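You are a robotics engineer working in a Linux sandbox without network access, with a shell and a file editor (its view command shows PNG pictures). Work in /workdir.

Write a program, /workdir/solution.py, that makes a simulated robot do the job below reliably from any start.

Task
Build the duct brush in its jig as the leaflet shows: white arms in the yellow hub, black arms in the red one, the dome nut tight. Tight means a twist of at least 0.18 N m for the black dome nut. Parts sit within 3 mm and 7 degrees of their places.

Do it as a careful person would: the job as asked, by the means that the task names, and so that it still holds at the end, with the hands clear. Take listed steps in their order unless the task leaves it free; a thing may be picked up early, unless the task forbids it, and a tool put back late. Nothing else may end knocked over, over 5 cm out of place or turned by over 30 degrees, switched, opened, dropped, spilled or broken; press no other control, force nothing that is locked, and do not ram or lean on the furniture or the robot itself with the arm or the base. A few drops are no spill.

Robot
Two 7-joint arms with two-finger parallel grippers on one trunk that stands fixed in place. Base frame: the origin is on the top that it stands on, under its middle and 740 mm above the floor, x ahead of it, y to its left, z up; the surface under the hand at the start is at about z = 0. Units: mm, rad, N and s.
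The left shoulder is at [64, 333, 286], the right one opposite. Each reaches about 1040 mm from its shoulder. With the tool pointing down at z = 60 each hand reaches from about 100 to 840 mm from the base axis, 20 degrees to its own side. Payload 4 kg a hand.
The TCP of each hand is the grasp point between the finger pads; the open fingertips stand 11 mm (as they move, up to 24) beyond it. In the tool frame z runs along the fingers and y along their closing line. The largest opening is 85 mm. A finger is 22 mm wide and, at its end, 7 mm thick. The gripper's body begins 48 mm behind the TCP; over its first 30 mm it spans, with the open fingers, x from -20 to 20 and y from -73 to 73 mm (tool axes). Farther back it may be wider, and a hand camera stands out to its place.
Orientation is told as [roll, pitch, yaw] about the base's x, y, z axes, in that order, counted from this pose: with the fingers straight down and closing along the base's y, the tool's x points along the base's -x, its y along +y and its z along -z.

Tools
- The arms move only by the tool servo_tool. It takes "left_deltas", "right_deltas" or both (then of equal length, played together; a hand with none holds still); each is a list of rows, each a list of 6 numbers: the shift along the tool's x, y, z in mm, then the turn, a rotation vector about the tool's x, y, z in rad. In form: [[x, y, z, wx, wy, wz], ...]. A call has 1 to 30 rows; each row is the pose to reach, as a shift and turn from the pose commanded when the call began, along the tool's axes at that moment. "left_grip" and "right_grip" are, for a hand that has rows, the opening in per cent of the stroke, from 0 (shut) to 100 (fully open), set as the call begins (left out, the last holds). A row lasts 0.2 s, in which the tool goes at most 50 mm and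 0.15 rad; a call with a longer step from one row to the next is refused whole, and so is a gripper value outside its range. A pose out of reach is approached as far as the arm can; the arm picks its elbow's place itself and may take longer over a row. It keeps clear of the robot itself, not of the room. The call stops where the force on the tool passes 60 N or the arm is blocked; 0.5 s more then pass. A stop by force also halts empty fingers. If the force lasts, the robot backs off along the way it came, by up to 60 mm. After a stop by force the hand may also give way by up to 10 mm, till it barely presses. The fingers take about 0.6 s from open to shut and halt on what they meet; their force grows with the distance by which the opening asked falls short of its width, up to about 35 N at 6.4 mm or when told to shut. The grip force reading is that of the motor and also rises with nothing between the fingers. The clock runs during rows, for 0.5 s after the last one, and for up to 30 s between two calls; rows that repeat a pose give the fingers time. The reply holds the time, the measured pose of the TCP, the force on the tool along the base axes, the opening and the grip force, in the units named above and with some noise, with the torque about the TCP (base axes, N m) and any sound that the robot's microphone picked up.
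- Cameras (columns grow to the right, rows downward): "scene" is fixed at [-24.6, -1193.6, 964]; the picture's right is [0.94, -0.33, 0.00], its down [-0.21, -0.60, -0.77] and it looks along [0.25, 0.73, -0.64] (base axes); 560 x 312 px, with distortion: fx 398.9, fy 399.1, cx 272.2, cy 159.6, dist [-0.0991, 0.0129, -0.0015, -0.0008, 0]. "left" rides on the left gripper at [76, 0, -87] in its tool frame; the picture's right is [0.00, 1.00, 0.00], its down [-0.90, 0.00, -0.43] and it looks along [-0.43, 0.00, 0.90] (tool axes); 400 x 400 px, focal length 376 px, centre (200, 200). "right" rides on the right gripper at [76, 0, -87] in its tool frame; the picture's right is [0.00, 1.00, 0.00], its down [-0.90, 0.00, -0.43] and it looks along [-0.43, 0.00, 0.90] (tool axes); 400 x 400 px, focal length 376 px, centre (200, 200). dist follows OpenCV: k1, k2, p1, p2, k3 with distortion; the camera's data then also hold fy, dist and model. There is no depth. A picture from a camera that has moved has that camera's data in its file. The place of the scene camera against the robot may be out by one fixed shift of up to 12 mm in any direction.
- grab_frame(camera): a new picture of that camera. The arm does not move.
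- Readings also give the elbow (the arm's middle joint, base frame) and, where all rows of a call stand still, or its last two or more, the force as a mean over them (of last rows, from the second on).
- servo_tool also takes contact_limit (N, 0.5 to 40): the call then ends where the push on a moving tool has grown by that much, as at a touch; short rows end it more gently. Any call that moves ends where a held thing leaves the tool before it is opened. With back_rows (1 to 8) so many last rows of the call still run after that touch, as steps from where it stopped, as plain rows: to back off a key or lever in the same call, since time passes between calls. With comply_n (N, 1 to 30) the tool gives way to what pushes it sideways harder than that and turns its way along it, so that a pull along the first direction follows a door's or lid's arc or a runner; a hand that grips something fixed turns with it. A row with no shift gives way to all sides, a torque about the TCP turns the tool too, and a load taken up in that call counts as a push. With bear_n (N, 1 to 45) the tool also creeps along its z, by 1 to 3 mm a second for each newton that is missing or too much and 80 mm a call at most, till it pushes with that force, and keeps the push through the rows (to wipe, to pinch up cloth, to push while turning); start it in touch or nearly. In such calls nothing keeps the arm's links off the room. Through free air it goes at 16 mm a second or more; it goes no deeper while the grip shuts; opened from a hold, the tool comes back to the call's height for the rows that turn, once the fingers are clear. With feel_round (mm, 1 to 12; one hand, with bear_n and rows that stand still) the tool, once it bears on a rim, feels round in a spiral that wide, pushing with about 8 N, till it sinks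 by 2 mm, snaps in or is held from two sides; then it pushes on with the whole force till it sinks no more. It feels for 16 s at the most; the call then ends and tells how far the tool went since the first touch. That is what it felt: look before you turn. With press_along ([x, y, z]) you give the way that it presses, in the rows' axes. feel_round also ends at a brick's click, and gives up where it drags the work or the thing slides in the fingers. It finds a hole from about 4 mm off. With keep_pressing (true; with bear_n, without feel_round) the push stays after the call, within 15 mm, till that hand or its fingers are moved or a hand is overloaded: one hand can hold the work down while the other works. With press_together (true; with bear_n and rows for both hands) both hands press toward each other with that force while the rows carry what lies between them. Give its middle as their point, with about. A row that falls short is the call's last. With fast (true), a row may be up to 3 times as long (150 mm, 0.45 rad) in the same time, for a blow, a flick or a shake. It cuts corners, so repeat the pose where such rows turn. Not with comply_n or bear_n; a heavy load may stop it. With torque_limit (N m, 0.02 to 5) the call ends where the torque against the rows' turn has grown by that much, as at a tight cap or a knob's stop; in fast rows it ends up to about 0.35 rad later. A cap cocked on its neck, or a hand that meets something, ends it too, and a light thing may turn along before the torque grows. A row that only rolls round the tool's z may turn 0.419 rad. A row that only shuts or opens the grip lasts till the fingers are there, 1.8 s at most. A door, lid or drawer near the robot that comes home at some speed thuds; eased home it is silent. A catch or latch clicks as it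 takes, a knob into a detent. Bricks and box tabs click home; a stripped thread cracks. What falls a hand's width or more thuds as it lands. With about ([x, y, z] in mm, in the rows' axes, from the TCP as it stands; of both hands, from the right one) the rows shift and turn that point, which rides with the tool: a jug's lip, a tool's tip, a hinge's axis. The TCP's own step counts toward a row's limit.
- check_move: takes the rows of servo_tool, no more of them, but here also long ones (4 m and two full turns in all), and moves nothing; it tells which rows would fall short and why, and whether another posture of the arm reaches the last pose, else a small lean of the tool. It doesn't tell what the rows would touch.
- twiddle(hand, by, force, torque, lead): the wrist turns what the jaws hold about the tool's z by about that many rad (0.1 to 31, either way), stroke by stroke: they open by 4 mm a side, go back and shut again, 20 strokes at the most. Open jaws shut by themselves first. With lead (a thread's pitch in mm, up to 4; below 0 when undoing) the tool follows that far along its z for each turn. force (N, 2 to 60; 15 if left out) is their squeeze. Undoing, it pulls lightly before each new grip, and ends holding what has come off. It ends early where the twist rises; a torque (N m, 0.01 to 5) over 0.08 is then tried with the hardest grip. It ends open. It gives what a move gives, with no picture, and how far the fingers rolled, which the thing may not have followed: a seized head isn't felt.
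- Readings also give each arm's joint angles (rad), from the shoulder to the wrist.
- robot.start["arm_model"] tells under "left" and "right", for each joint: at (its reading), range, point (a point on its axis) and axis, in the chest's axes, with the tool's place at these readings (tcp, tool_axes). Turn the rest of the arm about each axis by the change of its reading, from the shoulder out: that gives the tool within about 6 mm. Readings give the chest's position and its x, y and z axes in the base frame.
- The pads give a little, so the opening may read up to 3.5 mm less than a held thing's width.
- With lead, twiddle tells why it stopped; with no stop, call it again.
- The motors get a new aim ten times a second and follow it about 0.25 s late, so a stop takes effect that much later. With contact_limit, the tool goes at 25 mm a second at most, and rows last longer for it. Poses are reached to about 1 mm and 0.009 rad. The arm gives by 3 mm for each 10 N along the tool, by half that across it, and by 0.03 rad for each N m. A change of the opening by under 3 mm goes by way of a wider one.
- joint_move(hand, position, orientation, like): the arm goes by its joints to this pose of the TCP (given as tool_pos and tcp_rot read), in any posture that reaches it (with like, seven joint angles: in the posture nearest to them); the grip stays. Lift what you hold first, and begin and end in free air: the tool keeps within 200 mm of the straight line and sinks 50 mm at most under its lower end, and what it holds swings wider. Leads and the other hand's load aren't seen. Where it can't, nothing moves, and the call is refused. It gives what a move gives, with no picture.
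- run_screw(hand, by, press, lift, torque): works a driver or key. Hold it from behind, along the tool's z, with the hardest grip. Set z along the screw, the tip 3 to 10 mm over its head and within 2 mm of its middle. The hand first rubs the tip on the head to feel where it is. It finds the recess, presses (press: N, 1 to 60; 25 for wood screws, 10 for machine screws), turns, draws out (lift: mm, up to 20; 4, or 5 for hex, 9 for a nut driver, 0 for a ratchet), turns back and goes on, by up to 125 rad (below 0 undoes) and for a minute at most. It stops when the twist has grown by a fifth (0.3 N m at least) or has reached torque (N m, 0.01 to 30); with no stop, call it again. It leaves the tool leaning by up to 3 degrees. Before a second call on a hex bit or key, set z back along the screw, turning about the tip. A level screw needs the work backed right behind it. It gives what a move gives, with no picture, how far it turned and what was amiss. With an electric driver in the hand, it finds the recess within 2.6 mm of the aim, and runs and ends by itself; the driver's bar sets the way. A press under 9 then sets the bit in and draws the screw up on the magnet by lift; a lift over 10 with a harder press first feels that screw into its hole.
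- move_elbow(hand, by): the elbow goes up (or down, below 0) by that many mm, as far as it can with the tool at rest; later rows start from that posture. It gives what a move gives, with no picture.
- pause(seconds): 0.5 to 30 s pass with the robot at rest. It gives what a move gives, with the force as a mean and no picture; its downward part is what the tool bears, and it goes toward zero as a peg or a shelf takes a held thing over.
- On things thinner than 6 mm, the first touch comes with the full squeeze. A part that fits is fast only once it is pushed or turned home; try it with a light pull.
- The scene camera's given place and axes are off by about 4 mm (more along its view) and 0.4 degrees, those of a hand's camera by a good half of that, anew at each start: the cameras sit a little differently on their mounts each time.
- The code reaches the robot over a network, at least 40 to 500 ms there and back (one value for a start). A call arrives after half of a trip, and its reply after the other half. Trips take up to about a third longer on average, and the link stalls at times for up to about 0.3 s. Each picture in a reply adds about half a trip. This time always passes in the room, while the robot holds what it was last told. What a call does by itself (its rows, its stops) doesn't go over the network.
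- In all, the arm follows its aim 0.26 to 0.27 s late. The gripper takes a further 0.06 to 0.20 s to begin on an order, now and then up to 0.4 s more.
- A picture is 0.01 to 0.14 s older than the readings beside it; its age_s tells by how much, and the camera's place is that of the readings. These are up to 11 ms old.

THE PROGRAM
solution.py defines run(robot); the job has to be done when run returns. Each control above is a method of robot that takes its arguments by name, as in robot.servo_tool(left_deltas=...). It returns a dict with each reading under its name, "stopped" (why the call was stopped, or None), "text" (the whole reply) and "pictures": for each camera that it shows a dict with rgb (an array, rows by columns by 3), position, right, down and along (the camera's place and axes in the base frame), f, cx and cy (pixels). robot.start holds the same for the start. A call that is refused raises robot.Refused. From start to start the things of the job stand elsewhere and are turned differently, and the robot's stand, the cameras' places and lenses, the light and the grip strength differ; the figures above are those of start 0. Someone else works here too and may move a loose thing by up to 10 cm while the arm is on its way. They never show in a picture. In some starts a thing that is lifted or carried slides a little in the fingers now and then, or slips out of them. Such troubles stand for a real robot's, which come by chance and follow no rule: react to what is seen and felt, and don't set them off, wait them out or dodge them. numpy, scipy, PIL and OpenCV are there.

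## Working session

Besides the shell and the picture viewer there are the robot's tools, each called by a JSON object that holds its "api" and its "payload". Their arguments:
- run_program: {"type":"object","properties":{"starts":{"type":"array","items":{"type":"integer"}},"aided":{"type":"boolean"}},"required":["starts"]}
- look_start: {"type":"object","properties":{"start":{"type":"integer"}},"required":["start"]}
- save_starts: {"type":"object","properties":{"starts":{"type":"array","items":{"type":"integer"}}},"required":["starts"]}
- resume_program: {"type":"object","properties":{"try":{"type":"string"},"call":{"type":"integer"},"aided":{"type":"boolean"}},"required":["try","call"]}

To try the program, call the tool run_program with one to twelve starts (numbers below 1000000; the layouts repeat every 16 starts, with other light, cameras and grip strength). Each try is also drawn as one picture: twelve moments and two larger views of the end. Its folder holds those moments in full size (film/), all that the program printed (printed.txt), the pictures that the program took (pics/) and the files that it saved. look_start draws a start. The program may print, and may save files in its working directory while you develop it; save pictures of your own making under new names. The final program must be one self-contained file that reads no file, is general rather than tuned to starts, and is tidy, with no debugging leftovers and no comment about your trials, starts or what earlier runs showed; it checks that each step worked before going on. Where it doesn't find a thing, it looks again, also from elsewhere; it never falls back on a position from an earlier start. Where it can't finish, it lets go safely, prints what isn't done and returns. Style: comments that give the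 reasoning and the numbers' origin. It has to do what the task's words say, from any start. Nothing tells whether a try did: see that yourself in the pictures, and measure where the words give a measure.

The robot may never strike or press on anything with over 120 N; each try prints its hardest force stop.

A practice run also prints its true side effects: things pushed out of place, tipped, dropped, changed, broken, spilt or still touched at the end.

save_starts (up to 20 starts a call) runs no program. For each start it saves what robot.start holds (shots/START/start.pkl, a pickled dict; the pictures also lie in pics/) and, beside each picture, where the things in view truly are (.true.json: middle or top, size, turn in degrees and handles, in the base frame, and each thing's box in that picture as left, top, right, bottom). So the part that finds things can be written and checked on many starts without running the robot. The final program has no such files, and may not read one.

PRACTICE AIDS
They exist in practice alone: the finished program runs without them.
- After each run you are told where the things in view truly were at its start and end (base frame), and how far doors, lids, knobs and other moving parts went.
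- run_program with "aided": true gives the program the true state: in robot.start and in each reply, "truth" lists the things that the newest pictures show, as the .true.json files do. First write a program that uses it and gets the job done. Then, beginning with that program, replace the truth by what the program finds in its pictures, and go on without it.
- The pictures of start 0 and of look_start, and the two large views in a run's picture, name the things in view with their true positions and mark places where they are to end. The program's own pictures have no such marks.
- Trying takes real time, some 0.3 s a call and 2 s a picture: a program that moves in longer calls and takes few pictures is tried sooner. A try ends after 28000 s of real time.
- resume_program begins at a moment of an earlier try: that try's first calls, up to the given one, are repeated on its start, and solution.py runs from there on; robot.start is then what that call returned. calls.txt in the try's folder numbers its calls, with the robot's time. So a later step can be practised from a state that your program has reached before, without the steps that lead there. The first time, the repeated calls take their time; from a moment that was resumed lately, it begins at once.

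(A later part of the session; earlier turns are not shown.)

```bash
cd /workdir && cat src/p4.py src/p5.py | tail -c +29001; cat src/p6.py
```

```text
# ---------------------------------------------------------------- handling parts

PITCH = 1.25        # of the arbor's M8 thread
TORQUE = 0.3        # N m; well over the 0.18 asked for, as the reading is only good to about 0.03


def run_up(kind):
    """How far back along the fingers a grasp begins: enough to have them above the part."""
    return 70. if kind == 'arbor' else 45.


def from_above(hold):
    return hold[2, 2] < -0.6


class Handler(Watcher):
    """Picks parts up, passes them from hand to hand, and puts them down."""

    def picks(self, part, room, plain):
        """The plain or the other ways to pick a part up, best first, as (hand, grasp, opening)."""
        options = []
        for hand, grasp in product(self.hands, grasps(part.kind)):
            T = part.pose @ grasp.pose
            # A stretched arm must still be able to lift the part over its neighbours.
            if grasp.plain != plain or T[2, 2] > -0.6 or min(hand.slack(T), hand.slack(shift(z=70) @ T)) < 0.1:
                continue
            steps = [T @ shift(z=-s * run_up(part.kind)) for s in (0, 0.3, 0.6, 1)]
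            for cost, spare, margin in ((0, 18, EASY), (0.7, 18, TIGHT), (1.5, 9, TIGHT)):
                shape = gripper(grasp.width, grasp.width + spare)
                if all(room.admits(hand, step, shape, margin) for step in steps):
                    cost += (grasp.cost + 3 * (1 + T[2, 2]) + 2 * max(0, 0.5 - hand.slack(T)) + 0.2 * hand.parked
                             + 0.04 * abs(hand.joints(T)[6]) + abs(T[1, 3] - hand.shoulder[1]) / 1000
                             + 1.5 * part.tried.count((hand, grasp)))
                    options.append((cost, hand, grasp, grasp.width + spare))
                    break
        return [option[1:] for option in sorted(options, key=lambda option: option[0])]

    def looker(self, part):
        """The hand that is likely to pick a part up, and its pose for that."""
        room = self.room([part])
        for hand, grasp, _ in self.picks(part, room, True) or self.picks(part, room, False):
            return hand, part.pose @ grasp.pose
        hand = min(self.hands, key=lambda hand: abs(norm(hand.shoulder[:2] - part.middle[:2]) - 400))
        return hand, hand.chain(PARKED)[2]

    @staticmethod
    def close_on(hand, T, part, grasp):
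        """Goes gently to the grasp's pose and shuts the fingers."""
        back = hand.aim
        if not hand.move(T, step=5, contact_limit=5) and gap(hand.pose, T)[0] > 1.6:
            hand.move(T @ inv(hand.pose) @ hand.aim, contact_limit=5)
        trouble = f'the fingers met something {gap(hand.pose, T)[0]:.0f} mm short of the {NAMES[part.kind]}'
        if gap(hand.pose, T)[0] < 3.5:
            opening = hand.width
            hand.grip(0)
            # The pads give by up to 3.5 mm; a hexagon caught on its corners is up to 3.7 mm wider.
            if abs(hand.width - grasp.width) < 4.5:
                miss = inv(hand.pose) @ T
                hand.part, hand.grasp, hand.hold = part, grasp, shift(miss[0, 3], 0, miss[2, 3]) @ inv(grasp.pose)
                hand.trail = []
                return
            trouble = f'the fingers shut to {hand.width:.0f} mm on the {NAMES[part.kind]}'
            hand.grip(opening)
        hand.move(back, step=15)
        raise Trouble(trouble)

    def reach_for(self, part, hand, grasp, opening):
        """Takes hold of a part where it lies, after a last look from just above it; False if the arm cannot get there."""
        T = part.pose @ grasp.pose
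        part.tried.append((hand, grasp))
        if not self.gets_to(hand, T @ shift(z=-run_up(part.kind)), opening, [T]):
            return False
        if not part.astray:
            seen = fit(part, [self.snap(hand)], [4, 4, 0.2, 1e-3, 1e-3, 0.02], (8, 4, 2, 1.5), pivot=upright_pivot(part))
            if seen.support < FOUND or norm(seen.middle - part.middle) > 5:
                raise Trouble(f'the {NAMES[part.kind]} no longer lies under the hand')
            part.pose = seen.pose
        self.close_on(hand, part.pose @ grasp.pose, part, grasp)
        return True

    def pick(self, part, hand, grasp, opening):
        if not self.reach_for(part, hand, grasp, opening):
            return False
        # A nut that did not run down is still on its thread. Undoing ends with the jaws shut once it is free.
        if part.kind == 'nut' and norm(part.middle[:2] - self.top.middle[:2]) < 8:
            for _ in range(5):
                self.twiddle(hand, -1)
                if hand.width < grasp.width + 3:
                    break
            else:
                self.let_go(hand)
                raise Trouble('the nut does not come off again')
        self.loose.remove(part)
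        hand.go(shift(z=25) @ hand.aim, step=7)
        self.still_held(hand)
        return True

    def twiddle(self, hand, way):
        """Up to 20 strokes of turning the nut on (way 1) or off (way -1). Returns why they ended early."""
        reply = self.link.call('twiddle', hand=hand.name, by=25 * way, lead=PITCH * way, force=15, torque=TORQUE)
        hand.aim = hand.pose
        return reply['stopped'] or ''

    @staticmethod
    def holds(hand):
        return hand.part is not None and hand.width > hand.grasp.width - 5

    def still_held(self, hand):
        if not self.holds(hand):
            raise Trouble(f'the {NAMES[hand.part.kind]} has slipped out of the fingers')

    @staticmethod
    def let_go(hand, spare=16, back=30):
        """Opens the fingers, backs off, and returns the part at the pose in which it was left."""
        part, hand.part, hand.trail = hand.part, None, []
        part.pose = hand.pose @ hand.hold
        hand.grip(hand.grasp.width + spare)
        hand.move(hand.aim @ shift(z=-back), step=10)
        return part

    def meeting(self, giver, first, second, part):
        """The lowest pose in free air at which the giver can offer the part to the other hand, or None."""
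        taker = self.other(giver)
        room = self.room([part])
        shapes = [np.vstack([gripper(grasp.width + 18), Part(part.kind, inv(grasp.pose)).bulk()]) for grasp in (first, second)]
        # Each hand points across from its own side, so that the two arms stay apart.
        turns = []
        for tilt, swing, k in product((0.8, 1.2, PI / 2), (0, -0.4, 0.4), range(12)):
            A = turn(z=swing) @ turn(x=-giver.side * tilt) @ turn(z=k * PI / 6) @ DOWN
            B = A @ inv(first.pose) @ second.pose
            if B[1, 2] * giver.side > 0.5 and B[2, 2] < 0.05:
                turns.append((A, B))
        for z in (110, 170, 230, 290):
            options = []
            for x, y, poses in product((320, 400), (-200, -100, 0, 100, 200), turns):
                poses = [shift(x, y, z) @ T for T in poses]
                slack = min(hand.slack(T) for hand, T in zip((giver, taker), poses))
                if slack > 0.15 and all(room.admits(hand, T @ shift(z=-back), shape, WIDE) for back in (0, 70)
                                        for hand, T, shape in zip((giver, taker), poses, shapes)):
                    options.append((slack, poses[0]))
            if options:
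                return max(options, key=lambda option: option[0])[1]
        return None

    def check_offer(self, giver):
        """Measures with both cameras how the part hangs in the giver's fingers; held off its middle, it may have swung."""
        views, pads = [self.snap(hand) for hand in self.hands], inv(giver.hold) @ shift(z=15)
        fingers = [apply(giver.pose, piece) for piece in finger_pieces(giver.width)]
        fits = [fit(Part(giver.part.kind, giver.pose @ giver.hold @ pads @ turn(y=swing) @ inv(pads)), views,
                    [5, 1, 5, 0.03, 0.12, 0.05], covers=fingers, pivot=pads) for swing in (0, -0.25, 0.25, -0.5, 0.5)]
        seen = max(fits, key=lambda seen: seen.support + 0.1 * (seen is fits[0]))
        if seen.support > FOUND:
            giver.hold = inv(giver.pose) @ seen.pose

    def hand_over(self, giver, pose, second):
        taker, part = self.other(giver), giver.part
        self.travel(giver, pose, then=[pose @ shift(z=-70)])
        T = giver.pose @ giver.hold @ second.pose
        self.travel(taker, T @ shift(z=-70), second.width + 18, [T])
        self.still_held(giver)
        self.check_offer(giver)
        T = giver.pose @ giver.hold @ second.pose
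        taker.move(T @ shift(z=-45), step=5, contact_limit=5)
        self.close_on(taker, T, part, second)
        self.let_go(giver, back=70)
        self.still_held(taker)
        self.park(giver)

    def take(self, part, suits):
        """Gets a part into a hand with a grasp that suits, if need be by way of the other hand. Returns that hand."""
        room, picks = self.room([part]), []
        for plain in (True, False):
            picks += self.picks(part, room, plain)
            for hand, grasp, opening in picks:
                if grasp.plain == plain and suits(hand, grasp) and self.pick(part, hand, grasp, opening):
                    return hand
        for (hand, first, opening), second in product([] if part.astray else picks, grasps(part.kind)):
            if (second.cost == 0 and first.pose[:3, 2] @ second.pose[:3, 2] < 0.4 and side_by_side(first, second)
                    and suits(self.other(hand), second) and (pose := self.meeting(hand, first, second, part)) is not None
                    and self.pick(part, hand, first, opening)):
                self.hand_over(hand, pose, second)
                return self.other(hand)
        return None

    def brush(self):
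        """The room that the finished brush will take."""
        return apply(self.built[0].pose, ring(BRUSH_RADIUS, BRUSH_TOP))

    def free_spot(self, hand, part, hold, near):
        """The tool's pose for putting a part on a flat, open spot close to the pose near, or None.

        Held from above, the part is stood up; else it is laid down as it hangs from a hand that points down.
        Stood there, it can be picked up with a plain grasp, even once the brush is finished.
        """
        # The flat disc hardly shows among the heights, so all parts are taken to be taller.
        others = [piece + 20 * UP for other in self.loose if other is not part for piece in other.solids()]
        room, grid = self.room([part], [self.brush(), *others]), self.bench.grid
        centred = shift(*-Part(part.kind, shift()).middle[:2])
        rest = Part(part.kind, shift() if from_above(hold) else turn(z=-heading(DOWN @ hold)) @ DOWN @ hold)
        rest = shift(*-rest.middle[:2], -rest.bulk()[:, 2].min()) @ rest.pose
        ground = ndimage.binary_erosion(self.bench.open, iterations=14) & (grid.xy[..., 0] > 170)
        spots = grid.xy[::10, ::10][(ground & (room.tops(34) < 10))[::10, ::10]]
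        ways = [(norm(xy - near[:2, 3]) + 30 * abs(wrap(k * PI / 6 - heading(near))), xy, k)
                for xy, k in product(spots, range(12))]
        for _, xy, k in sorted(ways, key=lambda way: way[0]):
            level = grid.at(room.height, xy)
            spot = shift(*xy, level) @ turn(z=k * PI / 6)
            there, T = Part(part.kind, spot @ centred), spot @ rest @ inv(hold)
            if hand.slack(T) < 0.25:
                continue
            under = Part(part.kind, spot @ rest).bulk()
            if (grid.at(ground, under).all() and grid.at(room.tops(30), under).max() < level + 10
                    and grid.at(room.height, under).min() == level == grid.at(room.tops(6), under).max()
                    and room.admits(hand, shift(z=4) @ T, gripper(round(GRIPS[part.kind][0]), 45), (8, 0))
                    and all(any(taker.slack(there.pose @ grasp.pose) > 0.25 and grasp.pose[0, 0] * way > 0
                                for taker, grasp, _ in self.picks(there, room, True)) for way in (1, -1))):
                return T
        return None

    def put_down(self, hand):
        """Puts the held part on a free spot."""
        part = hand.part
        T = self.free_spot(hand, part, hand.hold, hand.pose @ hand.hold)
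        if T is None:
            raise Trouble(f'there is no free spot for the {NAMES[part.kind]}')
        self.travel(hand, shift(z=25) @ T)
        self.still_held(hand)
        hand.move(shift(z=-12) @ T, step=4, contact_limit=4)
        self.loose.append(self.let_go(hand, back=run_up(part.kind)))
        part.tried.clear()

    def set_aside(self, part):
        """Stands a part on a free spot, or at least lays it there."""
        for stand in (True, False):
            hand = self.take(part, lambda hand, grasp: from_above(inv(grasp.pose)) == stand
                             and self.free_spot(hand, part, inv(grasp.pose), part.pose) is not None)
            if hand:
                return self.put_down(hand)
        part.astray = True
        raise Trouble(f'no hand can get at the {NAMES[part.kind]}')
```

```bash
cd /workdir && cat src/p7.py; cat v/arb2.py; cat hook_drop.py
```

```text
# ---------------------------------------------------------------- building

# For each part on the axis: what it rests on, and how far its foot lies above that one's foot.
RESTS = dict(arbor=('jig', 20), yellow=('arbor', 27), red=('yellow', 28), disc=('red', 28), nut=('arbor', 100))
HUB_OF = dict(white='yellow', black='red')
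# How far above its place each part first meets the work: the socket's rim, the arbor's tip or the pocket's rim.
ENTRY = dict(arbor=22, yellow=88, red=60, disc=32, nut=15, white=12, black=12)
THREAD = 7.2        # the nut meets the thread this far above its place
HOVER = 150.        # a part's foot at this height clears the arbor's tip by 15 mm
TRIES, SETBACKS = 12, 40


class Builder(Handler):
    def __init__(self, robot):
        super().__init__(robot)
        self.listed = 0                 # so many loose parts should be known; with fewer, one has been lost sight of
        self.work_in_doubt = False
        self.setbacks = 0

    def find(self, kind):
        return next(part for part in self.built if part.kind == kind)

    def places(self, kind):
        """Where the next part of a kind may go, as (the part it rests on, its pose in that one's frame)."""
        if kind not in ARMS:
            below, rise = RESTS[kind]
            return [(self.find(below), shift(z=rise) @ turn(z=k * PI / 3)) for k in range(6)]
        hub = self.find(HUB_OF[kind])
        empty = [pocket for pocket in POCKETS[hub.kind]
                 if all(gap(hub.pose @ pocket, arm.pose)[0] > 15 for arm in self.built if arm.kind == kind)]
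        # The pockets that point at loose parts are filled last, when most of those are gone.
        return [(hub, max(empty, key=lambda pocket: min(norm(apply(hub.pose @ pocket, [80, 0, 0])[:2] - part.middle[:2])
                                                        for part in self.loose)))]

    def best_place(self, hand, hold, places):
        """Of these places the one that the hand reaches with most to spare, holding a part like this; or None."""
        room, shape, options = self.room(self.built), gripper(12, 40), []
        for place in places:
            T = place[0].pose @ place[1] @ inv(hold)
            poses = T, shift(z=110) @ T
            if all(room.admits(hand, pose, shape, EASY) for pose in poses):
                slack = min(hand.slack(pose) for pose in poses)
                options.append((min(slack, 0.7) - 0.03 * abs(hand.joints(T)[6]), slack, place))
        return max((option for option in options if option[1] > 0.15), key=lambda option: option[0], default=[None])[-1]

    def make_room(self, arm, place):
        """Sets aside the loose parts that would be hard to get at once an arm is in this place."""
        new = Part(arm.kind, place[0].pose @ place[1])
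        for part in [part for part in self.loose if part is not arm]:
            distance = new.distance(part)
            if distance < 22 or distance < 80 and not self.picks(part, self.room([part], new.solids()), True):
                self.locate(part, self.looker)
                self.set_aside(part)

    def clear_corners(self):
        """Sets aside what lies so close to the basket that the hand has to lean over the jig to get it."""
        for part in self.loose[:]:
            if part.middle[0] > self.top.middle[0] and norm(part.middle - self.top.middle) < 260 and not self.picks(
                    part, self.room([part]), True):
                self.locate(part, self.looker)
                self.set_aside(part)

    def free_the_jig(self):
        """Slides the jig, by as little as will do, to where the brush's bristles clear the basket."""
        jig, grid, bare = self.built[0], self.bench.grid, Room(self.bench, [])
        tall = ndimage.distance_transform_edt(bare.height < 40) * grid.cell
        bumps = ndimage.distance_transform_edt(bare.height < 1) * grid.cell
        if grid.at(tall, jig.middle) > BRUSH_RADIUS + 4:
            return
        spots = grid.xy[(tall > BRUSH_RADIUS + 8) & (bumps > min(70, grid.at(bumps, jig.middle) - 2))]
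        way = shift(*spots[norm(spots - jig.middle[:2]).argmin()] - jig.middle[:2])
        swept = grid.footprint(np.vstack([jig.solids()[0], apply(way, jig.solids()[0])]), 10)
        for part in [part for part in self.loose if grid.at(swept, part.bulk()).any()]:
            self.locate(part, self.looker)
            self.set_aside(part)
        self.work_in_doubt = True
        for hand, grasp, opening in self.picks(jig, self.room([jig]), True):
            # Its boss is a cone, which slips out of the fingers when lifted; so it is slid, with 5 to 10 N.
            if hand.slack(way @ jig.pose @ grasp.pose) > 0.1 and self.reach_for(jig, hand, grasp, opening):
                goal = way @ hand.pose
                for _ in range(4):      # the arm gives way, and stays some millimetres behind
                    hand.move(shift(*goal[:2, 3] - hand.pose[:2, 3]) @ hand.aim, step=4, contact_limit=20)
                    if norm(goal[:2, 3] - hand.pose[:2, 3]) < 2:
                        break
                self.let_go(hand)
                jig.pose = shift(*jig.pose[:2, 3]) @ turn(z=heading(jig.pose))
                self.find_work(hand)
                self.work_in_doubt = False
                break
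        if grid.at(tall, jig.middle) < BRUSH_RADIUS + 4:
            raise Trouble('the jig stands too near the basket')

    def can_pick(self, part, without=()):
        room = self.room([part, *without])
        return bool(self.picks(part, room, True) or self.picks(part, room, False))

    def rescue(self, part):
        """Gets a stray part to where it lies free, first taking away what is in the way, be it of the work."""
        hemmed_in = False
        for _ in ORDER:
            self.locate(part, self.looker)
            if self.can_pick(part):
                if not part.astray and not hemmed_in:
                    return
                self.set_aside(part)
                hemmed_in = False
                continue
            part.astray = hemmed_in = True
            near = [other for other in self.loose + self.built[1:] if other is not part and other.distance(part) < 70]
            # The work comes apart only from the top.
            others = [other for other in near if other in self.loose]
            if not self.can_pick(part, others):
                others += [other for other in self.built[1:] if other.kind == self.built[-1].kind]
            other = min(filter(self.can_pick, others), key=part.distance, default=None)
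            if other is None or not self.can_pick(part, near):
                break
            if other in self.built:
                self.unbuild(other)
            else:
                self.locate(other, self.looker)
            self.set_aside(other)
        raise Trouble(f'no hand can get at the {NAMES[part.kind]}')

    def unbuild(self, part):
        self.built.remove(part)
        self.loose.append(part)
        self.listed += 1
        part.astray = True

    def fetch(self, part, places):
        """Gets a part into a hand that can build it in, by way of a better spot if it lies awkwardly."""
        for _ in range(3):
            self.locate(part, self.looker)
            if part.astray:
                raise Trouble(f'the {NAMES[part.kind]} does not lie free')
            hand = self.take(part, lambda hand, grasp: grasp.plain and self.best_place(hand, inv(grasp.pose), places))
            if hand:
                return hand
            self.set_aside(part)
        raise Trouble(f'no hand can take the {NAMES[part.kind]} to its place')

    def line_up(self, hand, place):
        """Brings the held part over its place, measuring part and work in one picture. Returns the tool's final pose."""
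        below, there = place
        raised = below.pose @ there
        raised = shift(z=(80 if hand.part.kind == 'arbor' else HOVER) - raised[2, 3]) @ raised @ inv(hand.hold)
        # The work shows above the held part when its axis lies 16 degrees above the picture's middle.
        eye, ray = apply(raised, CAMERA), (raised @ turn(y=np.radians(16)))[:3, :3] @ GAZE
        miss = self.top.middle - (eye + ray * (self.top.middle[2] - eye[2]) / ray[2])
        self.travel(hand, shift(*miss) @ raised)
        self.still_held(hand)
        view = self.snap(hand)
        self.check_hold(hand, view)
        if not self.follow([view], Part(hand.part.kind, view.tool @ hand.hold).solids()):
            self.work_in_doubt = True
            raise Trouble('the work is not where it was')
        T = below.pose @ there @ inv(hand.hold)
        over, entry = shift(z=hand.aim[2, 3] - T[2, 3]) @ T, shift(z=ENTRY[hand.part.kind] + 9) @ T
        hand.go(over, over, entry, step=20)
        return T

    @staticmethod
    def press(hand, rows, **options):
        """Plays the rows while pressing straight down with 8 N."""
        hand.servo(rows, bear_n=8, press_along=(-hand.aim[2, :3]).tolist(), **options)

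    def twist(self, hand):
        """Turns a hexagon to and fro, ever wider, under a light push, until it sinks into its mate."""
        level, angle = hand.pose[2, 3], 0.
        for end in np.radians([7, -7, 18, -18, 32, -32]):
            while abs(end - angle) > 1e-3:
                step = np.clip(end - angle, -0.13, 0.13)
                axis = shift(*(hand.pose @ hand.hold)[:3, 3])
                self.press(hand, [axis @ turn(z=step * s) @ inv(axis) @ hand.aim for s in (0.25, 0.5, 0.75, 1)])
                angle += step
                if hand.pose[2, 3] < level - 3:
                    return

    def seat(self, hand, T):
        """Lowers the held part until it rests at the pose T, feeling its way where it sticks."""
        kind = hand.part.kind
        for attempt in range(6):
            touched = hand.move(shift(z=T[2, 3] - 5 - hand.aim[2, 3]) @ hand.aim, step=4, contact_limit=6)
            self.still_held(hand)
            short = hand.pose[2, 3] - T[2, 3]
            if not touched and short < -3:
                raise Trouble(f'the {NAMES[kind]} met nothing at its place')
            # Once it is halfway in, only its seat can stop it.
            if short < min(ENTRY[kind] / 2, 3.5 if kind == 'nut' else 9):
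                return
            # A hub past the arbor's tip can only stick on the hexagon's corners.
            if kind in HUBS and short < ENTRY[kind] - 10 or kind == 'arbor' and short > 15 and attempt % 2:
                self.twist(hand)
            else:
                self.press(hand, [hand.aim] * 3, feel_round=4 + attempt)
            hand.move(shift(z=1.5) @ hand.aim)
        raise Trouble(f'the {NAMES[kind]} sticks {short:.0f} mm above its place')

    def tighten(self, hand):
        """Runs the nut down, which takes about three calls, until the wrist feels the torque. Returns whether it did."""
        # A nut that sits askew in the fingers would be levered off the thread; so it is gripped anew, from straight above.
        if lean(hand.pose @ DOWN) > 0.05 or abs(inv(hand.hold)[:2, 3]).max() > 3:
            grasp, foot = grasps('nut')[0], (hand.pose @ hand.hold)[:3, 3]
            hand.grip(grasp.width + 10)
            hand.move(shift(*foot) @ turn(z=heading(hand.pose @ DOWN)) @ grasp.pose, step=3, contact_limit=5)
            hand.hold = inv(grasp.pose)
        level = hand.pose[2, 3]
        for _ in range(7):
            if 'torque asked for' in self.twiddle(hand, 1):
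                return True
            if hand.pose[2, 3] > level + 1.5 or not self.holds(hand):
                break
        return False

    def inspect(self, hand, part, place, views=()):
        """Checks that a part sits in its place, in the views given or in new ones, and counts it as built. Returns the views."""
        kind, (below, there) = part.kind, place
        if kind in ARMS:        # the block's top shows its depth in the pocket to 0.7 mm; the bristles tell little
            targets, lines, play = BLOCK[1::2], arm_outlines(kind, UP)[:1], [2, 2, 6, 0.01, 0.02, 0.03]
        else:
            there = shift(*there[:3, 3]) @ turn(z=heading(inv(below.pose) @ part.pose))
            targets, lines, play = [[0, 0, 30]], outlines(part), [3, 3, 6, 0.05, 0.05, 0.1]
        for sight in [None] * bool(views) + [(220, (0.15, UPRIGHT_SLANT)), (180, (0.3, 0.6))]:
            part.pose = below.pose @ there
            if sight:
                views = self.look(hand, apply(part.pose, targets), hand.aim, *sight)
            if kind not in (*HUBS, 'disc'):
                self.follow(views, part.solids())
            goal = below.pose @ there
            seen = fit(Part(kind, goal), views, play, (8, 4, 2, 1.5), [] if kind in ('arbor', 'nut') else self.built[1].solids(), lines)
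            off, part.pose = seen.pose[:3, 3] - goal[:3, 3], seen.pose
            if seen.support > FOUND and abs(off[2]) < 2.2 and norm(off[:2]) < 5 and lean(seen.pose) < 0.1:
                # The disc has play on the arbor; the other parts show where the whole work is.
                part.pose, part.astray = shift(*off[:2] * (kind == 'disc')) @ goal, False
                self.loose.remove(part)
                self.built.append(part)
                self.listed -= 1
                if kind in HUBS:
                    self.follow(views)
                return views
        raise Trouble(f'the {NAMES[kind]} does not sit in its place')

    def review_arms(self):
        """Checks the last six arms once more before a plate covers them."""
        hand = min(self.hands, key=lambda hand: hand.parked)
        views = self.look_at_work(hand)
        if not self.follow(views):
            self.find_work(hand)
        for arm in self.built[-6:]:
            self.unbuild(arm)
            views = self.inspect(hand, arm, (self.top, inv(self.top.pose) @ arm.pose), views)

    @property
    def to_do(self):
        return ORDER[max(0, len(self.built) - 1):]

    def add(self):
        """The leaflet's next step."""
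        if not self.to_do:
            return
        if len(self.loose) < self.listed or not any(part.kind == self.to_do[0] for part in self.loose):
            self.survey()
            self.listed = len(self.loose)
        while strays := [part for part in self.loose if part.astray]:
            self.rescue(max(strays, key=lambda part: part.middle[2]))
        kind = self.to_do[0]
        # Those nearest to the work go first, before the brush grows over them.
        part = min((part for part in self.loose if part.kind == kind), default=None,
                   key=lambda part: norm(part.middle[:2] - self.top.middle[:2]))
        if part is None:
            raise Trouble(f'no {NAMES[kind]} is to be seen')
        places = self.places(kind)
        if kind in ARMS:
            self.make_room(part, places[0])
        elif self.built[-1].kind in ARMS:
            self.review_arms()
        hand = self.fetch(part, places)
        place = self.best_place(hand, hand.hold, places) or places[0]
        T = shift(z=THREAD * (kind == 'nut')) @ self.line_up(hand, place)
        self.seat(hand, T)
        tight = kind != 'nut' or self.tighten(hand)
        self.loose.append(self.let_go(hand, spare=9))
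        if gap(hand.aim, T)[1] > 0.2:       # turning may have left the wrist near its stop
            hand.move(shift(z=30) @ T)
        if not tight:
            raise Trouble('the nut does not get tight')
        self.inspect(hand, part, place)
        self.straighten(hand)

    def recover(self):
        """Gets both hands empty and parked, and the work found again."""
        for hand in self.hands:
            if self.holds(hand):
                self.put_down(hand)
            elif hand.part:
                # It will have come to rest somewhere below the hand.
                part, hand.part = hand.part, None
                part.pose, part.astray = shift(*hand.pose[:2, 3]), True
                self.loose.append(part)
                hand.grip(hand.grasp.width + 9)
        for hand in self.hands:
            self.park(hand)
        if self.work_in_doubt:
            self.work_in_doubt = False
            self.find_work(min(self.hands, key=lambda hand: hand.parked))

    def persist(self, step):
        """Tries a step up to TRIES times, as long as the whole job has not had too many setbacks."""
        for attempt in range(min(TRIES, SETBACKS - self.setbacks)):
            try:
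                if attempt:
                    self.recover()
                return step()
            except Trouble as trouble:
                self.setbacks += 1
                print(f'A step did not work: {trouble}.')
        raise Trouble('trying again did not help')

    def prepare(self):
        self.persist(self.get_ready)
        self.persist(self.first_survey)
        self.listed = len(self.loose)
        self.persist(self.free_the_jig)
        self.persist(self.clear_corners)

    def build(self):
        self.prepare()
        while self.to_do:
            self.persist(self.add)

    def withdraw(self):
        """Leaves both hands empty and clear of the table."""
        for hand in self.hands:
            if self.holds(hand):
                try:
                    self.put_down(hand)
                except Trouble:     # with no way to a free spot, it is set on whatever lies below
                    hand.move(shift(z=-hand.aim[2, 3]) @ hand.aim, step=5, contact_limit=4)
                    self.loose.append(self.let_go(hand, back=70))
            hand.part = None
        for hand in self.hands:
            try:
                self.park(hand)
            except Trouble as trouble:
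                print(f'The {hand.name} hand stays where it is: {trouble}.')


def run(robot):
    builder = Builder(robot)
    try:
        builder.build()
        print('The brush is built and its nut is tight.')
    except Trouble as trouble:
        print(f'Not done, as {trouble}: ' + ', '.join(NAMES[kind] for kind in builder.to_do))
    builder.withdraw()
import sys;sys.path.insert(0,'/workdir');sys.path.insert(0,'/workdir/v')
from arb import *
import core
stub,flange,shaft,neck=SOLIDS['arbor']
V=dict(old=[(stub,'white',False,[flange]),(flange,'white',False,[stub,shaft]),(shaft,'white',False,[flange,neck]),(neck,'white',True,[shaft])],
 sharp=[(stub,'white',True,[flange]),(flange,'white',True,[stub,shaft]),(shaft,'white',True,[flange,neck]),(neck,'white',True,[shaft])],
 grey=[(stub,'grey',True,[flange]),(flange,'grey',True,[stub,shaft]),(shaft,'grey',True,[flange,neck]),(neck,'grey',True,[shaft])])
done={}
for name,n,R,k,mid,yaw,tilt in cases():
    done[name]=done.get(name,0)+1
    if done[name]>5: continue
    views=[R.view(i) for i in k]
    b=Bench([np.array([64,333,286.]),np.array([64,-333,286.])]);b.__dict__.update(R.st['bench'])
    S=R.st['states'];st=S[max(c for c in S if c<=n)]
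    L=LOOKS['arbor'];LOOKS['arbor']=L[1:]
    g=b.search(views,{'arbor':1},[Part(*p) for p in st[2] if p[0]!='arbor'],[Part(*p) for p in st[3]],mid);LOOKS['arbor']=L
    if not g: print(name,n,'not found');continue
    g=g[0];out=''
    for lab,lines in V.items():
        fits=[fit(Part('arbor',shift(z=19.3+lev-g.pose[2,3])@g.pose@shift(z=a)),views,[20,20,0.5,0.005,0.005,0.1],lines=lines,pivot=upright_pivot(g)) for lev in(0,9) for a in(0,-6,6)]
        r=max(fits,key=lambda p:p.support)
        wrong=max([p.support for p in fits if norm(p.middle-r.middle)>3],default=0)
        out+=f' | {lab} {(r.middle-mid).round(1)} {r.support:.2f}/{wrong:.2f}'
    print(name[4:],n,int(tilt),out)
_rng = np.random.default_rng(int(abs(_S['start']['left_tool_pos'][0]) * 10) + SEED)
_line_up0 = Builder.line_up
_dropped = set()
def _line_up(self, hand, place):
    key = len(self.built)
    if key not in _dropped and _rng.random() < PROB.get(hand.part.kind, 0):
        _dropped.add(key)
        came = hand.pose[:3, 3]
        raised = place[0].pose @ place[1]
        raised = shift(z=(80 if hand.part.kind == 'arbor' else HOVER) - raised[2, 3]) @ raised @ inv(hand.hold)
        eye, ray = apply(raised, CAMERA), (raised @ turn(y=np.radians(16)))[:3, :3] @ GAZE
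        goal = shift(*self.top.middle - (eye + ray * (self.top.middle[2] - eye[2]) / ray[2])) @ raised
        way = came[:2] - goal[:2, 3]; way = way / norm(way) * _rng.uniform(10, 150)
        if self.gets_to(hand, shift(*way) @ goal):
            hand.move(goal, goal, goal, grip=hand.grasp.width + 10, step=max(5, norm(way) / 4))
            hand.grip(0)
            L('FORCED DROP', hand.part.kind, len(self.built), goal[:3, 3], way)
            self.still_held(hand)
    _dropped.add(key)
    return _line_up0(self, hand, place)
Builder.line_up = _line_up
```

```bash
cd /workdir && cat v/holds.py; cat v/plan.py; cat rp.py; ls runs | tail -40; cat lg.sh; cat ed.py
```

```text
import re,glob,numpy as np
np.set_printoptions(precision=1,suppress=True)
rows=[]
for f in sorted(glob.glob('/workdir/runs/0[12]*_start*/log.txt')):
    name=f.split('/')[-2]
    if int(name[:3])<15: continue
    last=None
    for l in open(f):
        m=re.match(r'\[(\d+) \d+\]\s+fit check_hold\S* (\w+) \[(.*?)\] yaw (\S+) lean (\S+) sup (\S+) moved \[(.*?)\]\s+\| TRUE yaw (\S+) tilt (\S+) d \[(.*?)\]',l)
        if not m: continue
        d=np.array(m[10].split(),float);mv=np.array(m[7].split(),float)
        if last!=m[1]: rows.append([name,int(m[1]),m[2],float(m[4]),float(m[9]),mv-d,[]]);last=m[1]
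        rows[-1][-1].append((float(m[6]),d,float(m[5])))
if __name__=='__main__':
  n=0
  for name,c,kind,yaw,tilt,dev,fits in rows:
    if np.linalg.norm(dev)>25: continue
    n+=1
    a=np.radians(yaw);R=np.array([[np.cos(a),np.sin(a),0],[-np.sin(a),np.cos(a),0],[0,0,1]])
    best=max(range(len(fits)),key=lambda i:fits[i][0]+0.3*(i==0))
    if np.abs(R@dev).max()>2.8 or tilt>2 or np.abs(fits[best][1]).max()>2.8 or fits[best][0]<0.5:
        print(name,c,kind,'true-nominal',R@dev,'tilt',tilt,'| err',R@fits[best][1],'lean',fits[best][2],'sup',[f[0] for f in fits])
  print(n)
import sys; sys.path.insert(0,'/workdir')
from dv import *
import core,traceback
W=pickle.load(open('data/worlds.pkl','rb'))
class Fake:
    class Refused(Exception):pass
    def __init__(s,i): s.start=pickle.load(open(f'shots/{i}/start.pkl','rb'));s.rows=0;s.calls=0
    def setp(s,h,T,q):
        e=h.chain(q)[0];h=h.name;s.j3=max(s.j3,abs(q[2]))
        return {h+'_tool_pos':T[:3,3],h+'_tcp_rot':Rotation.from_matrix((T@DOWN)[:3,:3]).as_euler('xyz'),h+'_joint angles':q,h+'_elbow':e,'stopped':None}
    j3=0;wall=999;swings=0;lim=9
    def follow(s,h,poses):
        q=np.array(h.read('joint angles'))
        for T in poses:
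          for _ in range(2):
            *frames,tool=h.frames(q)
            axes=[f[:3,:3]@a for f,a in zip(frames,h.axes)]
            J=np.array([[*np.cross(a,tool[:3,3]-f[:3,3]),*a] for f,a in zip(frames,axes)])
            q=q+np.linalg.pinv(J.T)@np.r_[T[:3,3]-tool[:3,3],rotvec(T@inv(tool))]
          e=h.chain(q)[0];w=W[s.b.i][3];s.wall=min(s.wall,w[2]-e[1],e[1]-w[1])
          if s.b.bench.table is not None:s.lim=min(s.lim,(q-h.range[:,0]).min(),(h.range[:,1]-q).min())
        return q
    def servo_tool(s,**k):
        h=[h for h in s.b.hands if h.name+'_deltas' in k][0];r=k[h.name+'_deltas'];s.rows+=len(r);s.calls+=1
        P=[h.aim@shift(*x[:3])@turn(*x[3:]) for x in r];o=s.setp(h,P[-1],s.follow(h,P))
        if h.name+'_grip' in k:o[h.name+'_gripper_width']=max(k[h.name+'_grip']*.85,s.w)
        return o
    def check_move(s,**k):s.calls+=.3;return dict(text='')
    def joint_move(s,hand,position,orientation,like):
        T=shift(*position);T[:3,:3]=Rotation.from_euler('xyz',orientation).as_matrix();s.swings+=1;return s.setp([h for h in s.b.hands if h.name==hand][0],T@DOWN,np.array(like))
def fakefit(part,*a,**k):
    p=Part(part.kind,part.pose);p.support=1;return p
core.fit=fakefit;core.measure=fakefit
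class B(Builder):
    def snap(s,h):
        class V:tool=h.pose;pose=h.pose@turn(y=-.447)
        return V
    def first_survey(s):
        for hand in s.hands[::-1]:
            for y,(x,slant) in product((110,330),((230,.3),(520,0.))):s.travel(hand,aiming((x,hand.side*y,0),480/np.cos(slant),PI,slant),OPEN)
        b=s.bench;b.height,b.table,b.open,b.walls,P=W[s.i];P=[Part(*p) for p in P]
        s.built=[p for p in P if p.kind=='jig'];s.loose=[p for p in P if p.kind!='jig']
        b.search=lambda views,wanted,loose,built,around:[Part(s.cur.kind,s.cur.pose)]
    def locate(s,p,l):s.cur=p;Builder.locate(s,p,l)
    def find_work(s,h):s.look_at_work(h);log.append('JIG->%s'%s.built[0].middle[:2].round())
    def close_on(s,h,T,p,g):
        s.link.robot.w=g.width;Builder.close_on(h,T,p,g)
        log.append(h.name[0].upper()+p.kind[:3]+('' if g.cost==0 else '*%.1f'%g.cost))
    def put_down(s,h):
        p=h.part;Builder.put_down(s,h);p.pose=shift(z=10)@p.pose;log.append('>aside%s'%p.middle[:2].round())
    def seat(s,h,T):h.move(T)
    def tighten(s,h):return True
    def persist(s,step,*a):return step(*a)
for i in map(int,sys.argv[1:]) if sys.argv[1:] else range(16):
    log=[];r=Fake(i);r.w=0;b=B(r);b.i=i;r.b=b;t=time.process_time()
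    try:b.build()
    except Trouble as e:
        p=b.cur;print('  cur',desc(p),p.pose[:3,3],'walls',b.bench.walls,[(h.name,h.aim[:3,3]) for h in b.hands]);rooms=b.room([p])
        for pl in(True,False):print('  picks',[(h.name,round(g.cost,1),o) for h,g,o in b.picks(p,rooms,pl)][:8])
        for h,room in [(h,rooms) for h in b.hands]:
          R=[]
          for g in grasps(p.kind):
            T=p.pose@g.pose
            if T[2,2]<-.6 and h.slack(T)>0:
                P=apply(T,gripper(g.width,g.width+9));d=P[:,2]-room.grid.at(room.tops(2),P);R.append((round(d.min(),1),round(h.slack(T),2),g.plain,round(np.degrees(np.arccos(-T[2,2]))),P[d.argmin()].round().tolist()))
          print('  ',h.name,*sorted(R)[::-1][:4],sep='\n      ')
        log.append('FAIL %s'%e+str([l.name for l in traceback.extract_tb(e.__traceback__)]))
    print(i,'cpu %.0f sim %.0f wall %.0f j3 %.1f swings %d lim %.2f'%(time.process_time()-t,r.rows*.2+r.calls*.9,r.wall,r.j3,r.swings,r.lim),' '.join(log).replace('. ',',').replace('.]',']'),flush=True)
"""replay helpers"""
from dv import *
from PIL import Image
import glob,os
class Run:
    def __init__(s,name):
        s.name=name;s.st=pickle.load(open(f'/workdir/runs/{name}/state.pkl','rb'));s.shots=s.st['shots']
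        s.files=sorted([f for f in glob.glob(f'/workdir/runs/{name}/pics/*.png') if not os.path.basename(f).startswith('000_')],key=lambda f:int(os.path.basename(f).split('_')[0]))[-len(s.shots):]
        S=s.st['states'];hs=S[max(S)][0] if S else None
        if hs:s.cast={'left':hs[0]['cast'],'right':hs[1]['cast']};s.mount={'left':hs[0]['mount'],'right':hs[1]['mount']}
    def view(s,k,mount='own'):
        n,h,meta,pose,w,who=s.shots[k-1]
        p=dict(meta,rgb=np.array(Image.open(s.files[k-1]).convert('RGB')))
        return View(p,pose,w,s.cast[h],s.mount[h] if isinstance(mount,str) else mount)
    def which(s,who,hand=None):return [k+1 for k,x in enumerate(s.shots) if who in x[5] and hand in(None,x[1])]
015_start2
015_start3
016_start1
016_start13
016_start2
016_start4
016_start6
016_start8
017_start0
017_start1
017_start12
017_start13
017_start14
017_start2
017_start3
017_start5
017_start6
017_start7
017_start8
017_start9
018_start10
018_start11
018_start12
018_start15
018_start3
018_start4
019_start10
019_start11
019_start12
019_start15
019_start3
019_start4
020_start1
020_start10
020_start12
020_start15
020_start18
020_start29
020_start4
020_start7
#!/bin/sh
# lg.sh run from to : compact log
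awk -v a=${2:-0} -v b=${3:-99999} '{n=substr($1,2)+0} n>=a && n<=b' runs/$1/log.txt | grep -v -E 'servo.*(travel<|look<|park<|calibrate<|overlook<)|  shot ' | sed -E 's/STOP stopped in row ([0-9]+) \([a-z]+ hand\): the force on the tool changed.*(asked|halted)[^<]* ([a-z_]+<)/TOUCH \3/; s/J3 [-0-9.]+ el [-0-9]+//; s/<(add|build|prepare|fetch|take)//g; s/ +/ /g' | cut -c1-${W:-210}
def sub(n,a,b):
    f=f'/workdir/src/p{n}.py';s=open(f).read();assert s.count(a)==1,(f,s.count(a),a);open(f,'w').write(s.replace(a,b))
def cut(n,a,z,b):
    """replace from the start of a up to the start of z"""
    f=f'/workdir/src/p{n}.py';s=open(f).read();assert s.count(a)==1,(f,s.count(a),a);i=s.index(a);j=s.index(z,i+1) if z else len(s);open(f,'w').write(s[:i]+b+s[j:])
```

```bash
cd /workdir && grep -h "check_hold.* arbor" runs/0{1,2}*/log.txt | cut -c1-220 | tail -70; grep -H "close_on.* arbor" runs/0{17,18,19,20}*/log.txt | cut -c1-200
```

```text
[141 307]   fit check_hold<line_up<add arbor [237.1 -89.5 136.8] yaw -20.5 lean 0.8 sup 0.91 moved [-0.3 -0.1  0.1]  | TRUE [238.0, -90.0, 139.0] yaw -82.0 tilt 0 d [-0.9  0.5 -2.2]
[119 290]   fit check_hold<line_up<add arbor [ 337.7 -129.7  139.1] yaw -29.7 lean 1.8 sup 0.59 moved [ 0.9 -0.8  1. ]  | TRUE [336.0, -127.0, 142.0] yaw 30.0 tilt 0 d [ 1.7 -2.7 -2.9]
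[108 241]   fit check_hold<line_up<add arbor [320.7  40.5 135. ] yaw -59.6 lean 0.2 sup 0.91 moved [-0.5 -0.3  0.2]  | TRUE yaw -1.0 tilt 0 d [ 0.7 -0.5 -1. ]
[151 314]   fit check_hold<line_up<add arbor [235.3 -89.3 137.9] yaw -21.4 lean 1.9 sup 0.86 moved [ 0.2 -0.5  1.5]  | TRUE yaw -81.0 tilt 0 d [-0.7  0.7  0.9]
[158 358]   fit check_hold<line_up<add arbor [ 346.9 -177.6  137.8] yaw 148.5 lean 1.3 sup 0.62 moved [-0.9 -0.   0.3]  | TRUE yaw 148.0 tilt 0 d [-0.1  0.4 -0.2]
[120 256]   fit check_hold<line_up<add arbor [280.7  23.3 137.6] yaw 129.9 lean 1.2 sup 0.98 moved [ 0.6 -0.4  1. ]  | TRUE yaw -170.0 tilt 0 d [0.7 0.3 0.6]
[134 314]   fit check_hold<line_up<add arbor [ 350.2 -121.3  136.6] yaw -11.6 lean 1.1 sup 0.76 moved [-0.2 -0.6  0.2]  | TRUE yaw 168.0 tilt 0 d [ 0.2 -0.3  0.6]
[130 259]   fit check_hold<line_up<add arbor [245.7 -71.7 136.2] yaw -45.6 lean 0.4 sup 0.91 moved [0.5 1.4 0.4]  | TRUE yaw -166.0 tilt 0 d [ 0.7 -0.7 -0.8]
[174 399]   fit check_hold<line_up<add arbor [324.1  41.9 137.6] yaw -59.1 lean 0.4 sup 0.90 moved [-0.1 -0.  -0.1]  | TRUE yaw 0.0 tilt 0 d [ 1.1 -1.1 -0.4]
[104 268]   fit check_hold<line_up<add arbor [ 338.  -128.5  139.9] yaw -29.9 lean 1.2 sup 0.74 moved [ 0.  -0.2  1.7]  | TRUE yaw -90.0 tilt 0 d [-0.  -0.5  0.9]
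[132 311]   fit check_hold<line_up<add arbor [ 295.  -212.3  138.4] yaw -10.6 lean 1.3 sup 0.67 moved [ 0.1 -0.1  0.8]  | TRUE yaw 169.0 tilt 0 d [-1.  -0.3  0.4]
[98 224]   fit check_hold<line_up<add arbor [345.2 193.6 137.5] yaw -68.0 lean 1.3 sup 0.67 moved [ 0.6 -0.8  0.8]  | TRUE yaw -70.0 tilt 0 d [ 0.2 -0.4  0.5]
[137 309]   fit check_hold<line_up<add arbor [237.1 -89.3 137. ] yaw -21.4 lean 0.4 sup 0.87 moved [-0.  -0.1  0.2]  | TRUE yaw -83.0 tilt 0 d [-0.9  0.7  0. ]
[119 288]   fit check_hold<line_up<add arbor [ 337.7 -129.4  138.9] yaw -30.2 lean 0.6 sup 0.98 moved [ 0.6 -0.3  1.2]  | TRUE yaw 29.0 tilt 0 d [ 0.7 -1.4  0.9]
[158 390]   fit check_hold<line_up<add arbor [354.1 177.4 139. ] yaw -145.7 lean 1.9 sup 0.95 moved [-1.7  1.3  1. ]  | TRUE yaw -27.0 tilt 0 d [-0.9  0.4  1. ]
[119 276]   fit check_hold<line_up<add arbor [282.8  24.6 138.8] yaw 130.7 lean 1.4 sup 0.98 moved [ 0.4 -0.3  0.7]  | TRUE yaw -169.0 tilt 0 d [ 0.8 -0.4 -0.2]
[107 239]   fit check_hold<line_up<add arbor [367.5  58.6 140.4] yaw -38.3 lean 1.0 sup 0.68 moved [-0.3  0.3  1.3]  | TRUE yaw -159.0 tilt 1 d [ 0.5 -1.4  0.4]
[110 280]   fit check_hold<line_up<add arbor [ 344.4 -120.1  136.7] yaw -13.9 lean 1.3 sup 0.70 moved [-1.1 -0.5 -0.6]  | TRUE yaw 166.0 tilt 0 d [-0.6 -1.1 -0.3]
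[127 309]   fit check_hold<line_up<add arbor [339.4  72.7 137.3] yaw -89.8 lean 1.5 sup 0.58 moved [0.  0.2 1.2]  | TRUE yaw 149.0 tilt 0 d [ 0.4 -1.3  0.3]
[116 267]   fit check_hold<line_up<add arbor [359.7  71.3 137.2] yaw -28.0 lean 0.4 sup 0.86 moved [0.1 0.2 0.7]  | TRUE yaw 151.0 tilt 0 d [-0.3  0.3  0.2]
[117 238]   fit check_hold<line_up<add arbor [274.   47.7 139.7] yaw -39.7 lean 0.7 sup 0.82 moved [-0.7  0.3 -0.2]  | TRUE yaw 81.0 tilt 0 d [-1.   0.7 -0.3]
[105 268]   fit check_hold<line_up<add arbor [ 336.9 -127.6  139.2] yaw -30.2 lean 1.1 sup 0.75 moved [ 0.3 -0.6  0.6]  | TRUE yaw -90.0 tilt 0 d [-0.1 -0.6  0.2]
[121 287]   fit check_hold<line_up<add arbor [352.  -96.2 134.7] yaw -14.0 lean 1.3 sup 0.65 moved [-0.7 -0.6  0.6]  | TRUE yaw 46.0 tilt 0 d [ 0.  -1.2  0.7]
[118 285]   fit check_hold<line_up<add arbor [ 338.1 -129.9  138.1] yaw -30.1 lean 1.1 sup 0.68 moved [0.6 0.  0.7]  | TRUE yaw 31.0 tilt 0 d [ 1.1 -0.9  1.1]
[114 289]   fit check_hold<line_up<add arbor [ 342.4 -179.2  137.4] yaw 151.1 lean 0.3 sup 0.84 moved [-0.3  0.3  0.1]  | TRUE yaw 150.0 tilt 0 d [0.4 0.8 0.4]
[515 1341]   fit check_hold<line_up<add arbor [319.3  38.5 136.8] yaw 60.1 lean 1.9 sup 0.87 moved [0.1 0.5 1.6]  | TRUE yaw 60.0 tilt 0 d [ 0.3 -0.5  0.8]
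[137 306]   fit check_hold<line_up<add arbor [360.5  72.9 137.6] yaw -88.9 lean 0.3 sup 0.84 moved [-0.2  0.7  0.3]  | TRUE yaw 91.0 tilt 0 d [-0.5  0.9 -0.4]
[106 266]   fit check_hold<line_up<add arbor [ 336.3 -127.6  137.9] yaw -29.8 lean 1.7 sup 0.73 moved [-0.1 -0.   1.5]  | TRUE yaw -90.0 tilt 0 d [ 0.3 -0.6  0.9]
[145 286]   fit check_hold<line_up<add arbor [239.7 -90.3 138.4] yaw 38.3 lean 0.5 sup 0.64 moved [ 0.4 -0.8  1.4]  | TRUE yaw -23.0 tilt 0 d [ 0.7 -1.3  1.4]
[234 549]   fit check_hold<line_up<add arbor [ 338.4 -145.9  136. ] yaw -10.4 lean 10.1 sup 0.67 moved [ 0.9  5.2 -1.8]  | TRUE yaw 24.0 tilt 0 d [ 0.4  5.1 -1. ]
[123 298]   fit check_hold<line_up<add arbor [ 355.  -209.9  138. ] yaw -154.4 lean 0.9 sup 0.94 moved [-0.4  0.8  1.4]  | TRUE yaw -155.0 tilt 1 d [0.  1.1 2. ]
[99 219]   fit check_hold<line_up<add arbor [369.8  59.6 138.7] yaw -40.4 lean 1.1 sup 0.74 moved [0.1 0.2 1.3]  | TRUE yaw -161.0 tilt 0 d [ 0.8 -1.4  0.7]
runs/017_start0/log.txt:[124 248]  close_on left arbor cost 0.0 slack 0.37 tilt 0
runs/017_start1/log.txt:[169 386]  close_on left arbor cost 0.0 slack 0.66 tilt 0
runs/017_start12/log.txt:[98 255]  close_on left arbor cost 0.0 slack 0.25 tilt 0
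runs/017_start13/log.txt:[126 300]  close_on right arbor cost 0.0 slack 0.81 tilt 0
runs/017_start14/log.txt:[93 213]  close_on left arbor cost 0.0 slack 0.34 tilt 0
runs/017_start2/log.txt:[131 296]  close_on left arbor cost 0.0 slack 0.60 tilt 0
runs/017_start3/log.txt:[114 276]  close_on left arbor cost 0.0 slack 0.42 tilt 0
runs/017_start5/log.txt:[153 377]  close_on left arbor cost 0.0 slack 0.45 tilt 0
runs/017_start6/log.txt:[113 262]  close_on right arbor cost 1.8 slack 0.48 tilt 17
runs/017_start7/log.txt:[102 230]  close_on left arbor cost 0.0 slack 0.42 tilt 0
runs/017_start8/log.txt:[104 268]  close_on right arbor cost 0.0 slack 0.64 tilt 0
runs/017_start9/log.txt:[121 298]  close_on left arbor cost 0.0 slack 0.16 tilt 0
runs/019_start10/log.txt:[111 258]  close_on left arbor cost 0.0 slack 0.30 tilt 0
runs/019_start11/log.txt:[111 230]  close_on left arbor cost 0.0 slack 0.31 tilt 0
runs/019_start12/log.txt:[99 255]  close_on left arbor cost 0.0 slack 0.24 tilt 0
runs/019_start15/log.txt:[116 276]  close_on left arbor cost 0.0 slack 0.23 tilt 0
runs/019_start3/log.txt:[113 273]  close_on left arbor cost 0.0 slack 0.43 tilt 0
runs/019_start4/log.txt:[97 237]  close_on left arbor cost 1.0 slack 0.49 tilt 8
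runs/019_start4/log.txt:[105 264]  close_on right arbor cost 0.0 slack 0.80 tilt 52
runs/020_start1/log.txt:[82 204]  close_on left arbor cost 0.0 slack 0.66 tilt 0
runs/020_start1/log.txt:[116 283]  close_on left arbor cost 2.3 slack 0.51 tilt 40
runs/020_start1/log.txt:[510 1329]  close_on left arbor cost 0.0 slack 0.60 tilt 0
runs/020_start10/log.txt:[111 250]  close_on left arbor cost 0.0 slack 0.30 tilt 0
runs/020_start10/log.txt:[132 297]  close_on left arbor cost 0.0 slack 0.33 tilt 0
runs/020_start12/log.txt:[100 253]  close_on left arbor cost 0.0 slack 0.25 tilt 0
runs/020_start15/log.txt:[116 273]  close_on left arbor cost 0.0 slack 0.23 tilt 0
runs/020_start15/log.txt:[157 381]  close_on right arbor cost 1.0 slack 0.34 tilt 15
runs/020_start18/log.txt:[111 222]  close_on left arbor cost 0.0 slack 0.61 tilt 0
runs/020_start18/log.txt:[139 276]  close_on left arbor cost 0.0 slack 0.43 tilt 0
runs/020_start29/log.txt:[125 293]  close_on right arbor cost 0.0 slack 0.81 tilt 0
runs/020_start29/log.txt:[228 534]  close_on left arbor cost 2.3 slack 0.24 tilt 52
runs/020_start4/log.txt:[102 240]  close_on left arbor cost 1.0 slack 0.51 tilt 8
runs/020_start4/log.txt:[113 270]  close_on right arbor cost 0.0 slack 0.76 tilt 50
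runs/020_start7/log.txt:[94 210]  close_on left arbor cost 0.0 slack 0.42 tilt 0
```

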